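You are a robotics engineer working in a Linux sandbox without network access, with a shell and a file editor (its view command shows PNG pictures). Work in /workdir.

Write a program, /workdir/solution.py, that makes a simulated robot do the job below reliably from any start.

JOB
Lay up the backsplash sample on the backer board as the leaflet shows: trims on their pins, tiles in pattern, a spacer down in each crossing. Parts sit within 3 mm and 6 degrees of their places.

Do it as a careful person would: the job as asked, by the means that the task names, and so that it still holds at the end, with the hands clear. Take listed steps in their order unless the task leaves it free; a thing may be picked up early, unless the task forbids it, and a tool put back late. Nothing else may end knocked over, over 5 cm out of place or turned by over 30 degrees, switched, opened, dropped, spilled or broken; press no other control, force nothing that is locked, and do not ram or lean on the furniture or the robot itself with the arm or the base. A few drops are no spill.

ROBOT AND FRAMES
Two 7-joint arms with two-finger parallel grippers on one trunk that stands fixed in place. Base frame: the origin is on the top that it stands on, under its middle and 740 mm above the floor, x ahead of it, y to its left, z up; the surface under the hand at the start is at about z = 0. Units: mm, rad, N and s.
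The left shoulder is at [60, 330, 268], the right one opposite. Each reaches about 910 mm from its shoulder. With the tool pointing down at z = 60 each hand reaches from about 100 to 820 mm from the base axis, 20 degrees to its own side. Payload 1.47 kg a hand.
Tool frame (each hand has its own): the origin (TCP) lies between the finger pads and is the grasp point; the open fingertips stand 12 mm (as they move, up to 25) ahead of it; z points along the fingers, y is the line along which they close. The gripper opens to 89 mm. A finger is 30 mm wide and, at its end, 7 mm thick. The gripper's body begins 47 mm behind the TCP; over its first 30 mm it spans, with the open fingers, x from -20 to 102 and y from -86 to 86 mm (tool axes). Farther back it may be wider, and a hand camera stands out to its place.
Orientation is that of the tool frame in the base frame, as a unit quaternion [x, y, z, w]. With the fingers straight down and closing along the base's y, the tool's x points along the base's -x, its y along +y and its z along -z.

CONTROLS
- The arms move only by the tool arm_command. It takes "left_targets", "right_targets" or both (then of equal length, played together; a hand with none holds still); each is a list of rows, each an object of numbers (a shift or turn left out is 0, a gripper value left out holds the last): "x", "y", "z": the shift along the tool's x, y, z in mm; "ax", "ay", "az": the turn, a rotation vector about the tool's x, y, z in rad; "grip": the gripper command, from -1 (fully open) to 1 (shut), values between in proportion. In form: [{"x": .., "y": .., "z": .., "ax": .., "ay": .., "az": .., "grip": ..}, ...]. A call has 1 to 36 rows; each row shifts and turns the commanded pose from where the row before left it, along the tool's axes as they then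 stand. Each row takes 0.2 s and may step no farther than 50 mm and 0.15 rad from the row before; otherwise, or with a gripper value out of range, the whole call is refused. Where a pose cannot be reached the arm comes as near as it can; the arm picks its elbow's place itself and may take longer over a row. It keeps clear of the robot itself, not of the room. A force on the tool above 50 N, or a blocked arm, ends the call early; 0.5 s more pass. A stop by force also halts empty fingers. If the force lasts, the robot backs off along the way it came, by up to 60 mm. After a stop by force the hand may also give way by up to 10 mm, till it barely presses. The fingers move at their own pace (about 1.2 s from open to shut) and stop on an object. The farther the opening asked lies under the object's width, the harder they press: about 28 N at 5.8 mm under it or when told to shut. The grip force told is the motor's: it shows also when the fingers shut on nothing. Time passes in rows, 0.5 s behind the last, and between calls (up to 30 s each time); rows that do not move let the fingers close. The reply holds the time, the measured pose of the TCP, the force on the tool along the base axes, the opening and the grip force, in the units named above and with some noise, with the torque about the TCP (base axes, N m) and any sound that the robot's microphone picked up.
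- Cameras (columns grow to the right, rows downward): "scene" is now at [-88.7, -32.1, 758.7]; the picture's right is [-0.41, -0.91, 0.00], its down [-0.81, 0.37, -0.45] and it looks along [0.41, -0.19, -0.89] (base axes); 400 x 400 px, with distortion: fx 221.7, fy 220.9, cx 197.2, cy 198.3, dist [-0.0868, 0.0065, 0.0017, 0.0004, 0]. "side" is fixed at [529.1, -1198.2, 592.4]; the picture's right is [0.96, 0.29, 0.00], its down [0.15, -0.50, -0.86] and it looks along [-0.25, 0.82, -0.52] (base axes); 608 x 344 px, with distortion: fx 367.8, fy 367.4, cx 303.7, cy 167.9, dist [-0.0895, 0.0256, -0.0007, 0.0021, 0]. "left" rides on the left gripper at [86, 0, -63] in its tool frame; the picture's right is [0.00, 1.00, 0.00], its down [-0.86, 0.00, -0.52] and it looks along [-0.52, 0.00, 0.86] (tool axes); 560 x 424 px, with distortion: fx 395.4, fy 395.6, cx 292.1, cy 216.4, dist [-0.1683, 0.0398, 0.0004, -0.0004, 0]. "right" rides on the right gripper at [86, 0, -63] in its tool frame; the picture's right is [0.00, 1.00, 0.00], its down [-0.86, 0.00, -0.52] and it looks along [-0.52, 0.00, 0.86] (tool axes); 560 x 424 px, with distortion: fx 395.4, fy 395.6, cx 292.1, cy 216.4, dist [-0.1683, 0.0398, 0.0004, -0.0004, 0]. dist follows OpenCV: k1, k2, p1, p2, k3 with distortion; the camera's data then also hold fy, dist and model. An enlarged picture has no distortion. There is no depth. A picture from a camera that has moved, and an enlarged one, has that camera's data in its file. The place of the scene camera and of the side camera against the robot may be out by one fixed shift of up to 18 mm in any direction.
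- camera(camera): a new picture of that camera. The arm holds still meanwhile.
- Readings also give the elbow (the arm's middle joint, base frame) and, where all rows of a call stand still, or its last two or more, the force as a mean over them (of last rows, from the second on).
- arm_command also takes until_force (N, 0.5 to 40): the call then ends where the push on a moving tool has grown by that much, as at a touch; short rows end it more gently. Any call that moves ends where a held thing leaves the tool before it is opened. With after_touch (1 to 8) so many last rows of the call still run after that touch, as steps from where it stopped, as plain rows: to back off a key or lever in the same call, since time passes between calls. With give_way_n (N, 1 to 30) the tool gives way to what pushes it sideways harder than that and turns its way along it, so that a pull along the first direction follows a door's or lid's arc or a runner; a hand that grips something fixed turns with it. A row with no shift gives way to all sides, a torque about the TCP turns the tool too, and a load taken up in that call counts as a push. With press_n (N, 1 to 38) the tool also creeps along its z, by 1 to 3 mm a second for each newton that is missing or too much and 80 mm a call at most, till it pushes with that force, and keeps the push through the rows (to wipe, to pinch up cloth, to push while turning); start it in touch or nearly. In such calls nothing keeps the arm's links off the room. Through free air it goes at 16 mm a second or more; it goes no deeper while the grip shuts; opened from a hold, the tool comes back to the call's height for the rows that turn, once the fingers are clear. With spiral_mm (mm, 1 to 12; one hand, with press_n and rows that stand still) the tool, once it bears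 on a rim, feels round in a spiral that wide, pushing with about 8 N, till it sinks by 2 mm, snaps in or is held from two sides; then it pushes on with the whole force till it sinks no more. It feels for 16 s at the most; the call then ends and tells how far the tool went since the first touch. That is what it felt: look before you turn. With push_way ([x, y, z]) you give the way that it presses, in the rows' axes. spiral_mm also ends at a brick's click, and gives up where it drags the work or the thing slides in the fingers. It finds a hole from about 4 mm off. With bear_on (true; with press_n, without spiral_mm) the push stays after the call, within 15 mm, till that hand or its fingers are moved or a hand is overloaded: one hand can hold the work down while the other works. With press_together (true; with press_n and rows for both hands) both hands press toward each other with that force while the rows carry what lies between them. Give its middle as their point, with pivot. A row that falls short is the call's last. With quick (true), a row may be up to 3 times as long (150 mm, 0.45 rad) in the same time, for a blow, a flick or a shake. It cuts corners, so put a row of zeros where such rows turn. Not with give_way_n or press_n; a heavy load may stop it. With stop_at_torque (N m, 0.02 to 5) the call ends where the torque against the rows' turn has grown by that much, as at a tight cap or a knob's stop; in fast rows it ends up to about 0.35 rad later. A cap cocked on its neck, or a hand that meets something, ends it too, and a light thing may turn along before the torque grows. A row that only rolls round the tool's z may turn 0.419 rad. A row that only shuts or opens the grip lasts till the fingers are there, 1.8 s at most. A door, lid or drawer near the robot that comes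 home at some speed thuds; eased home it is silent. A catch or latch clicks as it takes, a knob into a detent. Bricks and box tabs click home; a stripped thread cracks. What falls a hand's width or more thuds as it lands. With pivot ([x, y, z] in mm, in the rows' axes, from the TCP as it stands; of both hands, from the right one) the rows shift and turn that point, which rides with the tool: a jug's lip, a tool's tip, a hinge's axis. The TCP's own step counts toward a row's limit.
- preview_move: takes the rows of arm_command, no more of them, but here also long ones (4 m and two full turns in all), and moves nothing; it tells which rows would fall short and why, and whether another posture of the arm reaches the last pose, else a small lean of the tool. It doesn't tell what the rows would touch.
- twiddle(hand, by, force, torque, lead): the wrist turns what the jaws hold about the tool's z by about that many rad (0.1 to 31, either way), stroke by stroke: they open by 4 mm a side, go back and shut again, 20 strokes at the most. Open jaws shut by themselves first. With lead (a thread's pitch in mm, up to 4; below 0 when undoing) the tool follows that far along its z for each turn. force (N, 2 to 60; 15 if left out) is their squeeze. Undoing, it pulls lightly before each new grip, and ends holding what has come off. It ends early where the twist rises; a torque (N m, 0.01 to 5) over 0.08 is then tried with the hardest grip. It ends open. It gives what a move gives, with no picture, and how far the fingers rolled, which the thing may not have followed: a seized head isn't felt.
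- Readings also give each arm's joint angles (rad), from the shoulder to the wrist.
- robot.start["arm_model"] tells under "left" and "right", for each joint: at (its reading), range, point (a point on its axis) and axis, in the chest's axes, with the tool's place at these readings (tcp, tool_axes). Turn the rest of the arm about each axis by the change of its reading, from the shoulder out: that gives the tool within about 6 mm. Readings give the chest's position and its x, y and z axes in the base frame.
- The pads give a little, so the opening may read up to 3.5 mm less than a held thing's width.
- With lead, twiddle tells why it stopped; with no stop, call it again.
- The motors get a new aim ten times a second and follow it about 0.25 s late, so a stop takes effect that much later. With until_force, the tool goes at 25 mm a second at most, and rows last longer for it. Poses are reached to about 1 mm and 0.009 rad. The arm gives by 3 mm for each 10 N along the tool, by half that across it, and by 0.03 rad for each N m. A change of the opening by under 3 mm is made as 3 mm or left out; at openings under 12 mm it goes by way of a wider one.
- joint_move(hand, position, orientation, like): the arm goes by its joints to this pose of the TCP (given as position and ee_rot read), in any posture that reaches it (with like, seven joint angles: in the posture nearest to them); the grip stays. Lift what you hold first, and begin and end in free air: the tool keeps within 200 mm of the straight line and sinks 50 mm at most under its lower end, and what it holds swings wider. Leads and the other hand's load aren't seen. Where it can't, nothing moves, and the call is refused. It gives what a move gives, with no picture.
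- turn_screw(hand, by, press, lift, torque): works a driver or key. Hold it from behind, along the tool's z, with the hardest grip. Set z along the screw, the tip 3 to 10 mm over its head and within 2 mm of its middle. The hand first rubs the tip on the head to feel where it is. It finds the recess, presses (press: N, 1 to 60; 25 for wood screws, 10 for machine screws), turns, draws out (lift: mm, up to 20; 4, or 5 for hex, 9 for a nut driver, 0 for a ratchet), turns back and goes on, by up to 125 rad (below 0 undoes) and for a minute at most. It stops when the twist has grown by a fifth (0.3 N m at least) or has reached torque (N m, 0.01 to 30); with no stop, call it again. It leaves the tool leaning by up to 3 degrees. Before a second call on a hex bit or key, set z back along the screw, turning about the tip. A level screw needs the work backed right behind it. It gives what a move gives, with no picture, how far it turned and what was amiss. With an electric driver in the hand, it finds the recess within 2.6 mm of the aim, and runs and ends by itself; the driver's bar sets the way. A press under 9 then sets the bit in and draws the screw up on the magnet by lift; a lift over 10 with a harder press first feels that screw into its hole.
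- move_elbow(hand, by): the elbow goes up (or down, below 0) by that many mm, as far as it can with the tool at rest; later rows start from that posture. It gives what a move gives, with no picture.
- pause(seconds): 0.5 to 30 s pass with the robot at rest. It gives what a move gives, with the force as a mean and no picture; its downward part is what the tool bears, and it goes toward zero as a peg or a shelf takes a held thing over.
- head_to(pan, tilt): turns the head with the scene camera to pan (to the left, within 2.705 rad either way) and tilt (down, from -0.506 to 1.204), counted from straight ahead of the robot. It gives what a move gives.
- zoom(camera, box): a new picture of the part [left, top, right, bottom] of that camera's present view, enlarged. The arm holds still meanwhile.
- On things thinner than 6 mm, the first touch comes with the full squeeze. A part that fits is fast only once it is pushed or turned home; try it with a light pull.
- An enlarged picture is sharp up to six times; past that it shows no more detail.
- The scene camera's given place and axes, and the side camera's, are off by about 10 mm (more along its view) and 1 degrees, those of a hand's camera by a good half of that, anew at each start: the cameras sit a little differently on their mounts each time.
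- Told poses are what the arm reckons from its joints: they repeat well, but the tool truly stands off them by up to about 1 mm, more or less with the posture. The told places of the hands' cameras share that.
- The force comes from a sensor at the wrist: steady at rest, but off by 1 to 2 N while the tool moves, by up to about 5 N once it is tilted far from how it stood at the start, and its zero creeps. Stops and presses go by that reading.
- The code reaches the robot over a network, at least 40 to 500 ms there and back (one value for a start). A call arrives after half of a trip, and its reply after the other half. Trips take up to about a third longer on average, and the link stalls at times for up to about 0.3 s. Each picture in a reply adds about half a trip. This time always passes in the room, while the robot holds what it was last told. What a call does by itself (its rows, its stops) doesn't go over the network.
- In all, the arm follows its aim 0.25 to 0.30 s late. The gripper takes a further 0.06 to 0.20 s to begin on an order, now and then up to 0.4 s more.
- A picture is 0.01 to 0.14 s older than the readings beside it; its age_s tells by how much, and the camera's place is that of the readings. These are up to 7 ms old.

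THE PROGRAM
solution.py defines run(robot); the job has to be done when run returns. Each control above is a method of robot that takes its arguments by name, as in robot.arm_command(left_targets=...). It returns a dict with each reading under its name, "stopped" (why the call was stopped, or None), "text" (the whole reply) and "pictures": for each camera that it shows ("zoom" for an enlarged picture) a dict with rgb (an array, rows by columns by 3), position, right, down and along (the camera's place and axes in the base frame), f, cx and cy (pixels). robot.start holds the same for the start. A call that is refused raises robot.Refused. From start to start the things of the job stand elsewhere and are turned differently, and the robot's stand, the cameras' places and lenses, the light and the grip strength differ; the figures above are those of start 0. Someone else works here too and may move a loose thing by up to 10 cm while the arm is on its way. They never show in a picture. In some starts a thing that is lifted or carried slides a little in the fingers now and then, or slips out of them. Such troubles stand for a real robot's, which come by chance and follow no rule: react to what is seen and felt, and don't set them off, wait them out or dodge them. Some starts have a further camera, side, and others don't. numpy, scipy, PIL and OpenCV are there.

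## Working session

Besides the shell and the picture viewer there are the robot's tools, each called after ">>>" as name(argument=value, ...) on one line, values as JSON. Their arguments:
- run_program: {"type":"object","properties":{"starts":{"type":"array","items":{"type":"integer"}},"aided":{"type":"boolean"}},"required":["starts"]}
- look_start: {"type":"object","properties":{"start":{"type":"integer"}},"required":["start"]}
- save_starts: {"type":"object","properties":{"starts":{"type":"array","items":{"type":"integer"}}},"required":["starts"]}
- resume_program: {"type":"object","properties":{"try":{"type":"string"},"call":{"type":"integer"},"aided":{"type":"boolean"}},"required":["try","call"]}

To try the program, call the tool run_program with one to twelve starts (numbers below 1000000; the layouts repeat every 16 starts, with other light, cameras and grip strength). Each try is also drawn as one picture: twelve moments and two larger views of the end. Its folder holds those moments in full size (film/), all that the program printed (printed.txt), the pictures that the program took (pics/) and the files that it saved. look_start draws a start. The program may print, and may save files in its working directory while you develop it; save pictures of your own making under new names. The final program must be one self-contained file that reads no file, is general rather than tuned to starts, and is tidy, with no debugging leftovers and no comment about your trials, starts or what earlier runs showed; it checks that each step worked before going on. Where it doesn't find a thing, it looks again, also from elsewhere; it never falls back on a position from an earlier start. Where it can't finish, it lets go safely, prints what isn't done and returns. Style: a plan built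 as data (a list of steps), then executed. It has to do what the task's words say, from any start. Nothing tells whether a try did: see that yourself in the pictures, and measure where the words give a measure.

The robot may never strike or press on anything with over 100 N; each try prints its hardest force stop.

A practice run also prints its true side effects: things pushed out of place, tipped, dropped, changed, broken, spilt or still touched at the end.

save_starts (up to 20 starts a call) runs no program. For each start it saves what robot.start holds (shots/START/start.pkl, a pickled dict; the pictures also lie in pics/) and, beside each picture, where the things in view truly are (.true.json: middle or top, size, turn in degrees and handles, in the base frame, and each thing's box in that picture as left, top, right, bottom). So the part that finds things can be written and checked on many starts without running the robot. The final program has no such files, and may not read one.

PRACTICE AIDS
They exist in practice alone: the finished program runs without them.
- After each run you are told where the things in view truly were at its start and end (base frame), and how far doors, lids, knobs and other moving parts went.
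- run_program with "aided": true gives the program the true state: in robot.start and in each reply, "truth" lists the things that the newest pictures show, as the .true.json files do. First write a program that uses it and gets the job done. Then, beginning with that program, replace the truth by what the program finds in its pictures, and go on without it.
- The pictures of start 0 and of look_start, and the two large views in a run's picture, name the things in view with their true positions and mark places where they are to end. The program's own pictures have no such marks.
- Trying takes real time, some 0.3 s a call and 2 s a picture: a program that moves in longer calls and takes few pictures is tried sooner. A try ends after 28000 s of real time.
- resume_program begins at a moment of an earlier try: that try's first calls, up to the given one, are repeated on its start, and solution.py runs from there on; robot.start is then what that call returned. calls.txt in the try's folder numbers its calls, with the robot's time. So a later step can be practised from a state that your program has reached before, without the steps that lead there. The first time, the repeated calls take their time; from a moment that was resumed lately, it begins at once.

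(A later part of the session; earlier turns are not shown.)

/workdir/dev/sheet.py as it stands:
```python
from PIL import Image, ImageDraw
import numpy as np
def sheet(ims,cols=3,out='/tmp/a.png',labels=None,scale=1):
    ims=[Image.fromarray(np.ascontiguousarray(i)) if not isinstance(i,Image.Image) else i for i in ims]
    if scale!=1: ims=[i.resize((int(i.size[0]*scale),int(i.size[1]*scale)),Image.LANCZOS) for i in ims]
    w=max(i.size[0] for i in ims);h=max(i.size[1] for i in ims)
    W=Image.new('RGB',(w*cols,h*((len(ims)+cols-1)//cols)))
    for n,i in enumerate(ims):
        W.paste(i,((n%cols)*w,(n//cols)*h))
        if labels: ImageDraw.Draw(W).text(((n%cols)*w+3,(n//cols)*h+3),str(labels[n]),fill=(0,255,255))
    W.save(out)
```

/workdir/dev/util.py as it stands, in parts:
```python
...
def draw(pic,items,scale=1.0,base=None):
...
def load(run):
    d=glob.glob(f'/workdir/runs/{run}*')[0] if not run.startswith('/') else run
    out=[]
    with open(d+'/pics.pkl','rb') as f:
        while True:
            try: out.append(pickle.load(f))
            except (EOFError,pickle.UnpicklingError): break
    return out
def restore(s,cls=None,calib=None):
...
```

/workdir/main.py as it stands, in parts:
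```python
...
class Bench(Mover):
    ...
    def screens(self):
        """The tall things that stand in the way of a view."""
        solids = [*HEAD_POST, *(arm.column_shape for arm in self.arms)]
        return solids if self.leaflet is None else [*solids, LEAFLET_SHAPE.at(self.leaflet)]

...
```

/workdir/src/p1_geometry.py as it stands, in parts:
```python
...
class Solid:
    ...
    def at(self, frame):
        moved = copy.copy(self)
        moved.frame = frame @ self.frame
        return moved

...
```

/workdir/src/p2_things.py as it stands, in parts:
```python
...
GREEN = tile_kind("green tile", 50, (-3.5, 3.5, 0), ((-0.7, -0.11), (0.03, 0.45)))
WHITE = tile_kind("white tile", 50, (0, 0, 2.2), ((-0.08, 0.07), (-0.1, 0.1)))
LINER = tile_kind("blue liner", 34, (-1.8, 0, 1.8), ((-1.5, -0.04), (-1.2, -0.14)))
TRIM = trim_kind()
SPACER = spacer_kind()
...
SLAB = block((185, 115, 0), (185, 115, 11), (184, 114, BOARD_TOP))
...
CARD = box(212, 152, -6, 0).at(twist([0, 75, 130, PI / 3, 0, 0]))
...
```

View /tmp/a.png

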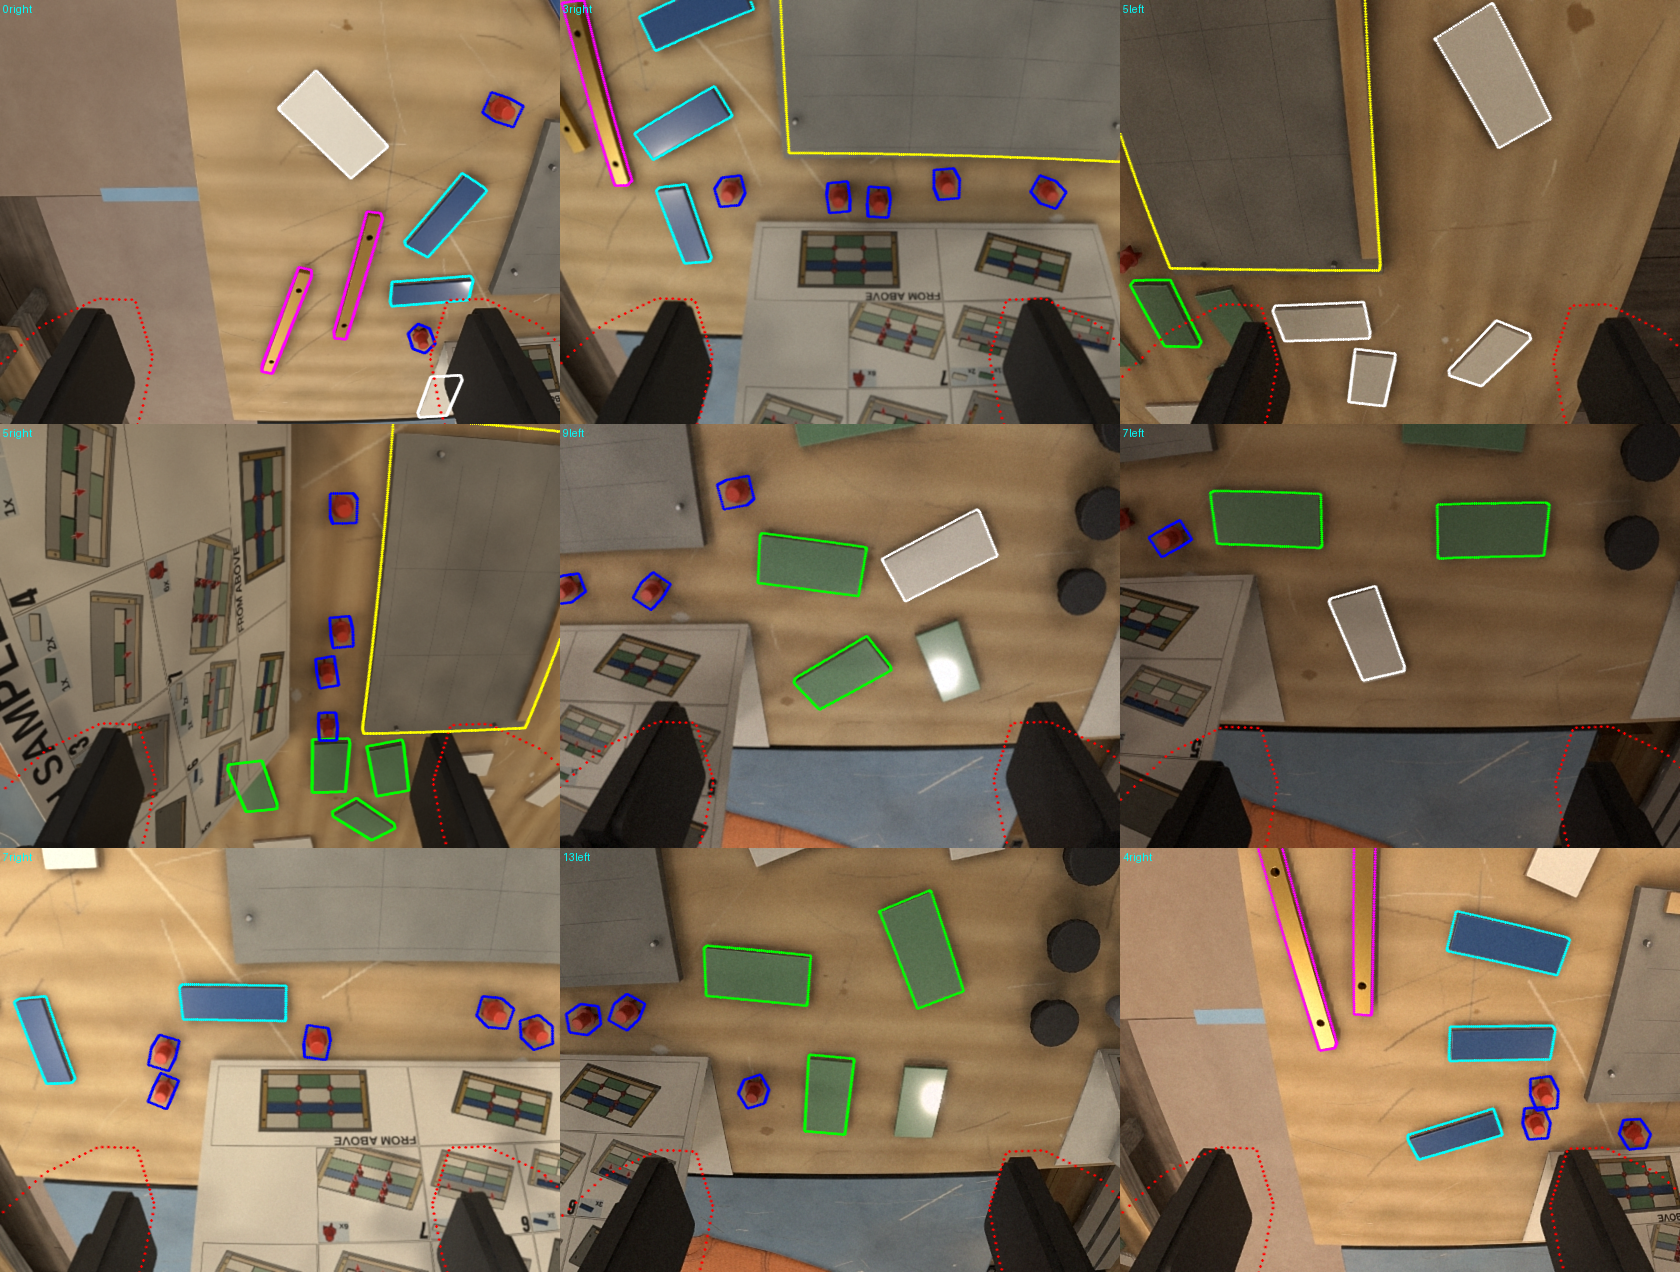

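>>> run_program(starts=[100,101,103,106,107,104], aided=true)

```text
start 100: the program ran to its end; ended at 191 s after 101 calls; force stops 0; side effects: none; picture: runs/008_start100/film.png
truly, at the start (base frame, mm): backer board middle [312.0, -290.0, 11.0], turned -90.0 degrees; edge trim middle [223.0, -714.0, 6.0], turned -93.0 degrees; edge trim middle [261.0, -773.0, 6.0], turned 100.0 degrees; wall tile middle [154.0, -538.0, 5.0], turned -19.0 degrees; wall tile middle [112.0, -5.0, 5.0], turned -66.0 degrees; wall tile middle [300.0, 180.0, 5.0], turned 83.0 degrees; wall tile middle [452.0, -27.0, 5.0], turned -99.0 degrees; wall tile middle [241.0, -19.0, 5.0], turned -110.0 degrees; wall tile middle [460.0, 181.0, 5.0], turned -143.0 degrees; liner tile middle [478.0, -621.0, 5.0], turned -68.0 degrees; liner tile middle [356.0, -581.0, 5.0], turned -89.0 degrees; liner tile middle [255.0, -585.0, 5.0], turned -101.0 degrees; wall tile middle [168.0, 135.0, 5.0], turned 55.0 degrees; wall tile middle [335.0, -2.0, 5.0], turned -91.0 degrees; wall tile middle [97.0, -158.0, 5.0], turned -39.0 degrees; cross spacer middle [537.0, 6.0, 14.0], turned 108.0 degrees
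truly, at the end (base frame, mm): backer board middle [312.0, -290.0, 11.0], turned -90.0 degrees; edge trim middle [223.0, -714.0, 6.0], turned -93.0 degrees; edge trim middle [261.0, -773.0, 6.0], turned 100.0 degrees; wall tile middle [154.0, -538.0, 5.0], turned -19.0 degrees; wall tile middle [112.0, -5.0, 5.0], turned -66.0 degrees; wall tile middle [300.0, 180.0, 5.0], turned 83.0 degrees; wall tile middle [452.0, -27.0, 5.0], turned -99.0 degrees; wall tile middle [241.0, -19.0, 5.0], turned -110.0 degrees; wall tile middle [460.0, 181.0, 5.0], turned -143.0 degrees; liner tile middle [478.0, -621.0, 5.0], turned -68.0 degrees; liner tile middle [356.0, -581.0, 5.0], turned -89.0 degrees; liner tile middle [255.0, -585.0, 5.0], turned -101.0 degrees; wall tile middle [168.0, 135.0, 5.0], turned 55.0 degrees; wall tile middle [335.0, -2.0, 5.0], turned -91.0 degrees; wall tile middle [97.0, -158.0, 5.0], turned -39.0 degrees; cross spacer middle [537.0, 6.0, 14.0], turned 108.0 degrees
191.0 30 [] 20 cpu 14

start 101: the program ran to its end; ended at 128 s after 65 calls; force stops 0; side effects: none; picture: runs/008_start101/film.png
truly, at the start (base frame, mm): backer board middle [422.0, -7.0, 11.0], turned -179.0 degrees; edge trim middle [38.0, -215.0, 6.0], turned -64.0 degrees; edge trim middle [-4.0, 173.0, 6.0], turned -34.0 degrees; wall tile middle [413.0, 208.0, 5.0], turned 32.0 degrees; wall tile middle [732.0, -273.0, 5.0], turned -169.0 degrees; wall tile middle [900.0, -227.0, 5.0], turned -79.0 degrees; wall tile middle [680.0, -159.0, 5.0], turned -177.0 degrees; wall tile middle [683.0, 36.0, 5.0], turned -86.0 degrees; wall tile middle [817.0, -91.0, 5.0], turned -135.0 degrees; liner tile middle [115.0, -2.0, 5.0], turned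 -174.0 degrees; liner tile middle [94.0, -81.0, 5.0], turned 164.0 degrees; liner tile middle [166.0, 134.0, 5.0], turned 180.0 degrees; wall tile middle [743.0, 234.0, 5.0], turned 151.0 degrees; wall tile middle [687.0, -70.0, 5.0], turned -165.0 degrees; wall tile middle [789.0, 85.0, 5.0], turned -10.0 degrees; cross spacer middle [589.0, -169.0, 14.0], turned -179.0 degrees
truly, at the end (base frame, mm): backer board middle [422.0, -7.0, 11.0], turned -179.0 degrees; edge trim middle [38.0, -215.0, 6.0], turned -64.0 degrees; edge trim middle [-4.0, 173.0, 6.0], turned -34.0 degrees; wall tile middle [413.0, 208.0, 5.0], turned 32.0 degrees; wall tile middle [732.0, -273.0, 5.0], turned -169.0 degrees; wall tile middle [900.0, -227.0, 5.0], turned -79.0 degrees; wall tile middle [680.0, -159.0, 5.0], turned -177.0 degrees; wall tile middle [683.0, 36.0, 5.0], turned -86.0 degrees; wall tile middle [817.0, -91.0, 5.0], turned -135.0 degrees; liner tile middle [115.0, -2.0, 5.0], turned -174.0 degrees; liner tile middle [94.0, -81.0, 5.0], turned 164.0 degrees; liner tile middle [166.0, 134.0, 5.0], turned 180.0 degrees; wall tile middle [743.0, 234.0, 5.0], turned 151.0 degrees; wall tile middle [687.0, -70.0, 5.0], turned -165.0 degrees; wall tile middle [789.0, 85.0, 5.0], turned -10.0 degrees; cross spacer middle [589.0, -169.0, 14.0], turned -179.0 degrees
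127.8 21 [] 20 cpu 12

start 103: the program ran to its end; ended at 136 s after 67 calls; force stops 0; side effects: none; picture: runs/008_start103/film.png
truly, at the start (base frame, mm): backer board middle [280.0, -385.0, 11.0], turned -88.0 degrees; edge trim middle [190.0, -825.0, 6.0], turned 113.0 degrees; edge trim middle [8.0, -577.0, 6.0], turned 150.0 degrees; wall tile middle [258.0, -707.0, 5.0], turned 177.0 degrees; wall tile middle [465.0, 52.0, 5.0], turned 92.0 degrees; wall tile middle [290.0, 24.0, 5.0], turned -80.0 degrees; wall tile middle [453.0, -160.0, 5.0], turned -94.0 degrees; wall tile middle [579.0, -68.0, 5.0], turned -164.0 degrees; wall tile middle [366.0, 20.0, 5.0], turned -93.0 degrees; liner tile middle [442.0, -572.0, 5.0], turned -91.0 degrees; liner tile middle [486.0, -787.0, 5.0], turned 3.0 degrees; liner tile middle [399.0, -863.0, 5.0], turned -163.0 degrees; wall tile middle [129.0, 62.0, 5.0], turned 10.0 degrees; wall tile middle [333.0, -115.0, 5.0], turned -92.0 degrees; wall tile middle [62.0, -173.0, 5.0], turned 176.0 degrees; cross spacer middle [444.0, -309.0, 14.0], turned 142.0 degrees
truly, at the end (base frame, mm): backer board middle [280.0, -385.0, 11.0], turned -88.0 degrees; edge trim middle [190.0, -825.0, 6.0], turned 113.0 degrees; edge trim middle [8.0, -577.0, 6.0], turned 150.0 degrees; wall tile middle [258.0, -707.0, 5.0], turned 177.0 degrees; wall tile middle [465.0, 52.0, 5.0], turned 92.0 degrees; wall tile middle [290.0, 24.0, 5.0], turned -80.0 degrees; wall tile middle [453.0, -160.0, 5.0], turned -94.0 degrees; wall tile middle [579.0, -68.0, 5.0], turned -164.0 degrees; wall tile middle [366.0, 20.0, 5.0], turned -93.0 degrees; liner tile middle [442.0, -572.0, 5.0], turned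 -91.0 degrees; liner tile middle [486.0, -787.0, 5.0], turned 3.0 degrees; liner tile middle [399.0, -863.0, 5.0], turned -163.0 degrees; wall tile middle [129.0, 62.0, 5.0], turned 10.0 degrees; wall tile middle [333.0, -115.0, 5.0], turned -92.0 degrees; wall tile middle [62.0, -173.0, 5.0], turned 176.0 degrees; cross spacer middle [444.0, -309.0, 14.0], turned 142.0 degrees
135.6 23 [] 20 cpu 10

start 106: the program ran to its end; ended at 117 s after 71 calls; force stops 0; side effects: none; picture: runs/008_start106/film.png
truly, at the start (base frame, mm): backer board middle [317.0, 118.0, 11.0], turned -95.0 degrees; edge trim middle [432.0, -388.0, 6.0], turned -77.0 degrees; edge trim middle [221.0, -343.0, 6.0], turned 89.0 degrees; wall tile middle [128.0, -54.0, 5.0], turned -90.0 degrees; wall tile middle [482.0, 552.0, 5.0], turned -93.0 degrees; wall tile middle [27.0, 456.0, 5.0], turned 164.0 degrees; wall tile middle [455.0, 383.0, 5.0], turned -92.0 degrees; wall tile middle [213.0, 392.0, 5.0], turned -108.0 degrees; wall tile middle [405.0, 529.0, 5.0], turned -87.0 degrees; liner tile middle [468.0, -170.0, 5.0], turned 93.0 degrees; liner tile middle [173.0, -212.0, 5.0], turned -39.0 degrees; liner tile middle [312.0, -160.0, 5.0], turned -90.0 degrees; wall tile middle [215.0, 554.0, 5.0], turned 179.0 degrees; wall tile middle [334.0, 392.0, 5.0], turned -75.0 degrees; wall tile middle [82.0, 184.0, 5.0], turned 131.0 degrees; cross spacer middle [599.0, 384.0, 14.0], turned 24.0 degrees
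truly, at the end (base frame, mm): backer board middle [317.0, 118.0, 11.0], turned -95.0 degrees; edge trim middle [432.0, -388.0, 6.0], turned -77.0 degrees; edge trim middle [221.0, -343.0, 6.0], turned 89.0 degrees; wall tile middle [128.0, -54.0, 5.0], turned -90.0 degrees; wall tile middle [482.0, 552.0, 5.0], turned -93.0 degrees; wall tile middle [27.0, 456.0, 5.0], turned 164.0 degrees; wall tile middle [455.0, 383.0, 5.0], turned -92.0 degrees; wall tile middle [213.0, 392.0, 5.0], turned -108.0 degrees; wall tile middle [405.0, 529.0, 5.0], turned -87.0 degrees; liner tile middle [468.0, -170.0, 5.0], turned 93.0 degrees; liner tile middle [173.0, -212.0, 5.0], turned -39.0 degrees; liner tile middle [312.0, -160.0, 5.0], turned -90.0 degrees; wall tile middle [215.0, 554.0, 5.0], turned 179.0 degrees; wall tile middle [334.0, 392.0, 5.0], turned -75.0 degrees; wall tile middle [82.0, 184.0, 5.0], turned 131.0 degrees; cross spacer middle [599.0, 384.0, 14.0], turned 24.0 degrees
117.3 26 [] 20 cpu 11

start 107: the program ran to its end; ended at 159 s after 84 calls; force stops 0; side effects: none; picture: runs/008_start107/film.png
truly, at the start (base frame, mm): backer board middle [301.0, -298.0, 11.0], turned -88.0 degrees; edge trim middle [298.0, -692.0, 6.0], turned -91.0 degrees; edge trim middle [287.0, -760.0, 6.0], turned 111.0 degrees; wall tile middle [145.0, -611.0, 5.0], turned 169.0 degrees; wall tile middle [447.0, 163.0, 5.0], turned -91.0 degrees; wall tile middle [296.0, 133.0, 5.0], turned -100.0 degrees; wall tile middle [455.0, -4.0, 5.0], turned -80.0 degrees; wall tile middle [611.0, 40.0, 5.0], turned 86.0 degrees; wall tile middle [377.0, 104.0, 5.0], turned -87.0 degrees; liner tile middle [342.0, -585.0, 5.0], turned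 -115.0 degrees; liner tile middle [502.0, -643.0, 5.0], turned -87.0 degrees; liner tile middle [125.0, -479.0, 5.0], turned -102.0 degrees; wall tile middle [88.0, 110.0, 5.0], turned -128.0 degrees; wall tile middle [376.0, -19.0, 5.0], turned -89.0 degrees; wall tile middle [101.0, -140.0, 5.0], turned -77.0 degrees; cross spacer middle [537.0, -9.0, 14.0], turned -97.0 degrees
truly, at the end (base frame, mm): backer board middle [301.0, -298.0, 11.0], turned -88.0 degrees; edge trim middle [298.0, -692.0, 6.0], turned -91.0 degrees; edge trim middle [287.0, -760.0, 6.0], turned 111.0 degrees; wall tile middle [145.0, -611.0, 5.0], turned 169.0 degrees; wall tile middle [447.0, 163.0, 5.0], turned -91.0 degrees; wall tile middle [296.0, 133.0, 5.0], turned -100.0 degrees; wall tile middle [455.0, -4.0, 5.0], turned -80.0 degrees; wall tile middle [611.0, 40.0, 5.0], turned 86.0 degrees; wall tile middle [377.0, 104.0, 5.0], turned -87.0 degrees; liner tile middle [342.0, -585.0, 5.0], turned -115.0 degrees; liner tile middle [502.0, -643.0, 5.0], turned -87.0 degrees; liner tile middle [125.0, -479.0, 5.0], turned -102.0 degrees; wall tile middle [88.0, 110.0, 5.0], turned -128.0 degrees; wall tile middle [376.0, -19.0, 5.0], turned -89.0 degrees; wall tile middle [101.0, -140.0, 5.0], turned -77.0 degrees; cross spacer middle [537.0, -9.0, 14.0], turned -97.0 degrees
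158.2 28 [] 20 cpu 13

start 104: the program ran to its end; ended at 129 s after 65 calls; force stops 0; side effects: none; picture: runs/008_start104/film.png
truly, at the start (base frame, mm): backer board middle [310.0, -278.0, 11.0], turned -92.0 degrees; edge trim middle [223.0, -760.0, 6.0], turned -92.0 degrees; edge trim middle [216.0, -675.0, 6.0], turned -99.0 degrees; wall tile middle [217.0, -550.0, 5.0], turned -93.0 degrees; wall tile middle [555.0, 171.0, 5.0], turned 12.0 degrees; wall tile middle [263.0, 98.0, 5.0], turned -79.0 degrees; wall tile middle [600.0, 57.0, 5.0], turned -137.0 degrees; wall tile middle [10.0, -135.0, 5.0], turned -120.0 degrees; wall tile middle [366.0, 183.0, 5.0], turned 93.0 degrees; liner tile middle [499.0, -628.0, 5.0], turned -101.0 degrees; liner tile middle [400.0, -591.0, 5.0], turned -10.0 degrees; liner tile middle [29.0, -471.0, 5.0], turned 74.0 degrees; wall tile middle [77.0, 135.0, 5.0], turned -58.0 degrees; wall tile middle [416.0, 6.0, 5.0], turned -83.0 degrees; wall tile middle [302.0, -34.0, 5.0], turned 2.0 degrees; cross spacer middle [503.0, 8.0, 14.0], turned 81.0 degrees
truly, at the end (base frame, mm): backer board middle [310.0, -278.0, 11.0], turned -92.0 degrees; edge trim middle [223.0, -760.0, 6.0], turned -92.0 degrees; edge trim middle [216.0, -675.0, 6.0], turned -99.0 degrees; wall tile middle [217.0, -550.0, 5.0], turned -93.0 degrees; wall tile middle [555.0, 171.0, 5.0], turned 12.0 degrees; wall tile middle [263.0, 98.0, 5.0], turned -79.0 degrees; wall tile middle [600.0, 57.0, 5.0], turned -137.0 degrees; wall tile middle [10.0, -135.0, 5.0], turned -120.0 degrees; wall tile middle [366.0, 183.0, 5.0], turned 93.0 degrees; liner tile middle [499.0, -628.0, 5.0], turned -101.0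 degrees; liner tile middle [400.0, -591.0, 5.0], turned -10.0 degrees; liner tile middle [29.0, -471.0, 5.0], turned 74.0 degrees; wall tile middle [77.0, 135.0, 5.0], turned -58.0 degrees; wall tile middle [416.0, 6.0, 5.0], turned -83.0 degrees; wall tile middle [302.0, -34.0, 5.0], turned 2.0 degrees; cross spacer middle [503.0, 8.0, 14.0], turned 81.0 degrees
128.7 22 [] 20 cpu 9
```

```bash
cd /workdir; grep -v "^\[.*\]    \." runs/008_start103/log.txt | grep -v "picture\|enter" | cut -c1-210 | head -48; grep -h "REFUSED\|FAILED\|STOP\|PREVIEW" runs/008*/log.txt | cut -c1-250 | head; grep -h "find_leaflet" runs/008*/log.txt; for f in runs/008*/log.txt; do grep "calibrate right" $f | tail -1|cut -c14-; grep "calibrate left" $f | tail -1|cut -c14-; done;  grep -h "joint" runs/008*/log.txt | grep -o "dq [0-9.]*" | sort | uniq -c | tail -5
```

```text
[  19.0 c9] spot_board #1 (276.4,-390.3,0.0 y-90.7) 0.52 [cpu 0.17]
[  25.3 c11] spot_board #2 (268.8,-387.4,0.0 y-87.8) 0.82 [cpu 0.19]
[  36.3 c16] fit_board #3 hits 193/194 d [-16.24  -3.36   2.84   0.18   0.29   0.76] [cpu 0.02]
[  36.3 c16] calibrate right [ 0.29 -1.52 -2.41 -0.45  0.33  0.03] board (280.0,-375.5,0.0 y-88.5) res [0.09] [cpu 0.00]
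[  40.2 c18] fit_board #4 hits 203/206 d [-12.09   9.32   1.33  -0.05  -0.46  -0.11] [cpu 0.03]
[  40.2 c18] calibrate right [-2.65 -6.15 -6.64 -0.2   0.2   0.11] board (278.9,-384.6,0.0 y-88.6) res [0.1, 0.08] [cpu 0.01]
[  68.2 c32] find_leaflet (9.3,225.0,0.0 y-1.1) [cpu 1.15]
[  72.4 c35] fit_board #11 hits 229/231 d [ 0.18  1.7   0.14  0.1  -0.02 -0.02] [cpu 0.02]
[  72.4 c35] calibrate right [-4.38 -5.82 -6.65 -0.17  0.44 -0.17] board (278.7,-384.7,0.0 y-88.2) res [0.1, 0.08, 0.1] [cpu 0.01]
[  74.7 c37] fit_board #12 hits 470/473 d [ 0.18 -0.34 -0.11 -0.06 -0.   -0.01] [cpu 0.03]
[  74.7 c37] calibrate right [-4.13 -5.68 -6.52 -0.17  0.43 -0.26] board (278.7,-384.8,0.0 y-88.1) res [0.1, 0.07, 0.12, 0.1] [cpu 0.01]
[  78.4 c39] fit_board #13 hits 468/471 d [-0.13 -0.58 -0.12 -0.08  0.03  0.01] [cpu 0.03]
[  78.4 c39] calibrate right [-3.78 -5.91 -6.54 -0.2   0.39 -0.25] board (278.9,-384.7,0.0 y-88.2) res [0.18, 0.12, 0.15, 0.09, 0.09] [cpu 0.02]
[  81.3 c41] fit_board #14 hits 184/185 d [-0.44 -0.01  0.25 -0.04  0.1  -0.02] [cpu 0.02]
[  81.3 c41] calibrate right [-3.78 -5.93 -6.63 -0.2   0.38 -0.24] board (278.9,-384.7,0.0 y-88.2) res [0.17, 0.13, 0.13, 0.1, 0.09, 0.14] [cpu 0.02]
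[  90.2 c45] REFUSED joint_move it found no way there; nothing moved
[  90.2 c45] travel FAILED left (220.3,-169.8,350.0 y161.0) [ 1.26  0.17 -0.    1.49  0.    1.49 -2.21] [cpu 0.01]
[  92.6 c47] fit_board #15 hits 109/111 d [-1.6   0.25 -0.43 -0.04 -0.01  0.12] [cpu 0.02]
[  92.6 c47] calibrate left [ 0.77  1.41 -8.4   0.05 -0.2  -0.14] board (280.9,-392.7,0.0 y-88.6) res [0.05] [cpu 0.00]
[  98.9 c49] fit_board #16 hits 553/574 d [  0.4  -14.99  -1.3   -0.01  -0.12  -0.12] [cpu 0.03]
[  98.9 c49] calibrate left [  8.4   -2.96 -10.02   0.1   -0.14  -0.6 ] board (279.3,-384.6,0.0 y-88.1) res [0.08, 0.18] [cpu 0.01]
[ 100.8 c51] fit_board #17 hits 411/468 d [ 2.06 -0.99 -0.99  0.04 -0.27 -0.03] [cpu 0.03]
[ 100.8 c51] calibrate left [ 7.98 -1.57 -8.41  0.35 -0.28 -0.17] board (277.3,-383.1,0.0 y-88.5) res [0.16, 0.14, 0.15] [cpu 0.02]
[ 103.2 c53] fit_board #18 hits 232/239 d [ 1.19 -1.52  0.32 -0.05  0.04  0.  ] [cpu 0.02]
[ 103.2 c53] calibrate left [10.09 -2.56 -8.92  0.16 -0.19 -0.84] board (280.4,-384.3,0.0 y-87.8) res [0.12, 0.13, 0.13, 0.17] [cpu 0.02]
[ 106.4 c55] fit_board #19 hits 53/54 d [-0.73  0.82  0.28 -0.03  0.05  0.08] [cpu 0.02]
[ 106.4 c55] calibrate left [ 9.95 -2.6  -8.9   0.16 -0.18 -0.83] board (280.3,-384.2,0.0 y-87.8) res [0.15, 0.13, 0.12, 0.19, 0.2] [cpu 0.02]
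[ 106.4 c56] REFUSED joint_move it found no way there; nothing moved
[ 106.4 c56] travel FAILED left (245.3,-303.1,160.0 y-176.1) [ 1.29  0.73 -0.    1.18  0.    1.22 -1.79] [cpu 0.01]
[ 110.6 c58] fit_board #20 hits 524/526 d [ 1.17  1.15 -0.22  0.06 -0.03  0.01] [cpu 0.03]
[ 110.6 c58] calibrate left [ 9.3  -1.98 -8.78  0.25 -0.19 -0.68] board (279.5,-383.8,0.0 y-88.0) res [0.11, 0.11, 0.25, 0.4, 0.18, 0.15] [cpu 0.02]
[ 110.6 c58] note #3 green:4 white:1 blue :1 trim:0 space:6 [cpu 0.66]
[ 110.6 c58] note #4 green:4 white:3 blue :1 trim:1 space:6 [cpu 0.50]
[ 110.6 c58] note #11 green:4 white:3 blue :1 trim:1 space:6 [cpu 0.17]
[ 110.6 c58] note #12 green:4 white:3 blue :1 trim:1 space:6 [cpu 0.17]
[ 110.6 c58] note #13 green:4 white:3 blue :1 trim:1 space:6 [cpu 0.20]
[ 110.6 c58] note #14 green:4 white:3 blue :1 trim:1 space:6 [cpu 0.22]
[ 110.6 c58] note #15 green:4 white:4 blue :1 trim:1 space:6 [cpu 0.58]
[ 110.6 c58] note #16 green:4 white:4 blue :1 trim:1 space:6 [cpu 0.51]
[ 110.6 c58] note #17 green:4 white:4 blue :1 trim:1 space:6 [cpu 0.20]
[ 110.6 c58] note #18 green:4 white:4 blue :1 trim:1 space:6 [cpu 0.18]
[ 110.6 c58] note #19 green:4 white:4 blue :1 trim:1 space:6 [cpu 0.25]
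[ 110.6 c58] note #20 green:4 white:4 blue :1 trim:1 space:6 [cpu 0.22]
[ 121.7 c60] note #21 green:4 white:5 blue :1 trim:1 space:6 [cpu 0.44]
[ 132.1 c65] note #22 green:4 white:5 blue :1 trim:2 space:6 [cpu 0.36]
[ 135.6 c67] note #23 green:4 white:5 blue :3 trim:2 space:6 [cpu 0.40]
[ 135.6 c67] survey 
        green tile (450.0,-157.5,0.0 y86.3) from 366
[  90.9 c51] REFUSED joint_move it found no way there; nothing moved
[  90.9 c51] travel FAILED left (189.3,-140.3,350.0 y166.1) [ 1.3   0.03  0.    1.65  0.    1.46 -2.08] [cpu 0.02]
[  93.0 c52] travel FAILED left (257.6,-140.3,350.0 y166.1) [ 1.17  0.12  0.    1.55  0.    1.47 -2.21] [cpu 0.01]
[  93.0 c53] REFUSED joint_move it found no way there; nothing moved
[  93.0 c53] travel FAILED left (189.3,-140.3,350.0 y-176.7) [ 1.3   0.03  0.    1.65  0.    1.46 -1.78] [cpu 0.01]
[ 131.0 c72] travel FAILED right (-143.8,-217.3,290.0 y150.0) [ 2.64 -0.88 -0.    2.55  0.    1.47  0.02] [cpu 0.13]
[ 131.0 c72] travel FAILED right (-143.8,-275.6,290.0 y150.0) [ 2.88 -0.97 -0.    2.59  0.    1.52  0.26] [cpu 0.14]
[ 131.0 c72] travel FAILED right (-143.8,-159.0,290.0 y150.0) [ 2.44 -0.75 -0.    2.49  0.    1.4  -0.18] [cpu 0.13]
[ 138.8 c76] travel FAILED right (-143.8,-217.3,290.0 y150.0) [ 2.64 -0.88 -0.    2.55  0.    1.47  0.02] [cpu 0.09]
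[ 138.8 c76] travel FAILED right (-143.8,-275.6,290.0 y150.0) [ 2.88 -0.97 -0.    2.59  0.    1.52  0.26] [cpu 0.10]
[  68.5 c37] find_leaflet (-0.4,195.7,0.0 y0.0) [cpu 1.09]
[  40.4 c21] find_leaflet (17.0,210.7,0.0 y-1.1) [cpu 0.31]
[  68.2 c32] find_leaflet (9.3,225.0,0.0 y-1.1) [cpu 1.15]
[  61.9 c31] find_leaflet (7.3,198.5,0.0 y0.0) [cpu 0.98]
[  42.2 c29] find_leaflet (-10.0,189.0,0.0 y4.6) [cpu 1.16]
[  65.0 c33] find_leaflet (0.6,202.9,0.0 y-2.3) [cpu 0.98]
calibrate right [-3.26 -2.73 -5.6   0.56 -0.04 -0.15] board (312.0,-289.6,0.0 y-90.0) res [0.13, 0.15, 0.15, 0.17, 0.11, 0.13] [cpu 0.02]
calibrate left [-0.51 -1.57  1.13  0.66  0.12 -0.69] board (313.1,-288.9,0.0 y-89.9) res [0.21, 0.25, 0.2, 0.21, 0.1, 0.12] [cpu 0.02]
calibrate right [-1.63  1.06 12.63  0.3   0.27  0.5 ] board (422.0,-6.9,0.0 y-179.0) res [0.15, 0.18, 0.19, 0.29, 0.17, 0.12] [cpu 0.03]
calibrate left [ 3.59  0.57 -2.7  -0.09  0.53 -0.64] board (423.3,-8.1,0.0 y-178.7) res [0.52, 0.13, 0.19, 0.29, 0.18, 0.28] [cpu 0.02]
calibrate right [-3.78 -5.93 -6.63 -0.2   0.38 -0.24] board (278.9,-384.7,0.0 y-88.2) res [0.17, 0.13, 0.13, 0.1, 0.09, 0.14] [cpu 0.02]
calibrate left [ 9.3  -1.98 -8.78  0.25 -0.19 -0.68] board (279.5,-383.8,0.0 y-88.0) res [0.11, 0.11, 0.25, 0.4, 0.18, 0.15] [cpu 0.02]
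calibrate right [-0.98 -2.28 -7.01  0.27 -0.42 -0.77] board (310.2,-277.9,0.0 y-91.8) res [0.11, 0.09, 0.1, 0.09, 0.2, 0.14] [cpu 0.02]
calibrate left [-1.69  3.57  5.78 -0.06  0.09 -0.15] board (309.0,-278.4,0.0 y-91.9) res [0.08, 0.2, 0.13, 0.08, 0.14] [cpu 0.02]
calibrate right [-2.13  4.69 -2.58 -0.14  0.32 -0.26] board (325.1,116.2,0.0 y-95.2) res [0.14, 0.18] [cpu 0.01]
calibrate left [ 4.42 -2.27 -8.37 -0.36  0.68  0.6 ] board (315.6,117.3,0.0 y-95.0) res [0.48, 0.2, 0.16, 0.19, 0.16, 0.24] [cpu 0.02]
calibrate right [-0.66  4.41  6.63 -0.05  0.17  0.04] board (300.7,-297.6,0.0 y-87.6) res [0.1, 0.16, 0.25, 0.12, 0.21, 0.33] [cpu 0.02]
calibrate left [-2.12  3.59 -4.55 -0.38 -0.46 -0.16] board (300.6,-295.8,0.0 y-87.3) res [0.12, 0.12, 0.16, 0.19, 0.19] [cpu 0.02]
      2 dq 0.15
      1 dq 0.16
      1 dq 0.17
      1 dq 0.18
      1 dq 0.22
```

```bash
cd /workdir; cat > /tmp/t2.py <<'E'
import sys; sys.path.insert(0,'/workdir/dev')
from util import *
L=load('008_start103'); print(L[0]['truth'][:1] if L[0]['truth'] else None)
ims=[];lab=[]
for s in L[:20]:
    c=[x for x in L if x['side']==s['side']][-1]
    b,pic=restore(s,calib=dict(c,board=L[-1]['board'],leaflet=L[-1]['leaflet']))
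    b.loose=restore(L[-1])[0].loose
    col={GREEN:(0,255,0),WHITE:(255,255,255),LINER:(0,255,255),TRIM:(255,0,255),SPACER:(0,0,255)}
    ims.append(draw(pic,[(p.solid,col[p.kind]) for p in b.loose]+[(f,(255,0,0)) for f in pic.fingers]+[(s,(255,128,0)) for s in b.screens()+[CARD.at(b.leaflet)]]+[(SLAB.at(b.board),(255,255,0))])); lab.append(f"{s['n']} {s['side']}")
sheet(ims,4,'/tmp/a.png',lab,0.85)
E
python3 /tmp/t2.py
```

```text
[{'name': 'backer board', 'centre': [280.0, -385.0, 11.0], 'size': [370.0, 230.0, 22.0], 'yaw': -88.0, 'tilt': 0, 'foot_top_z': [0.0, 22.0]}]
```

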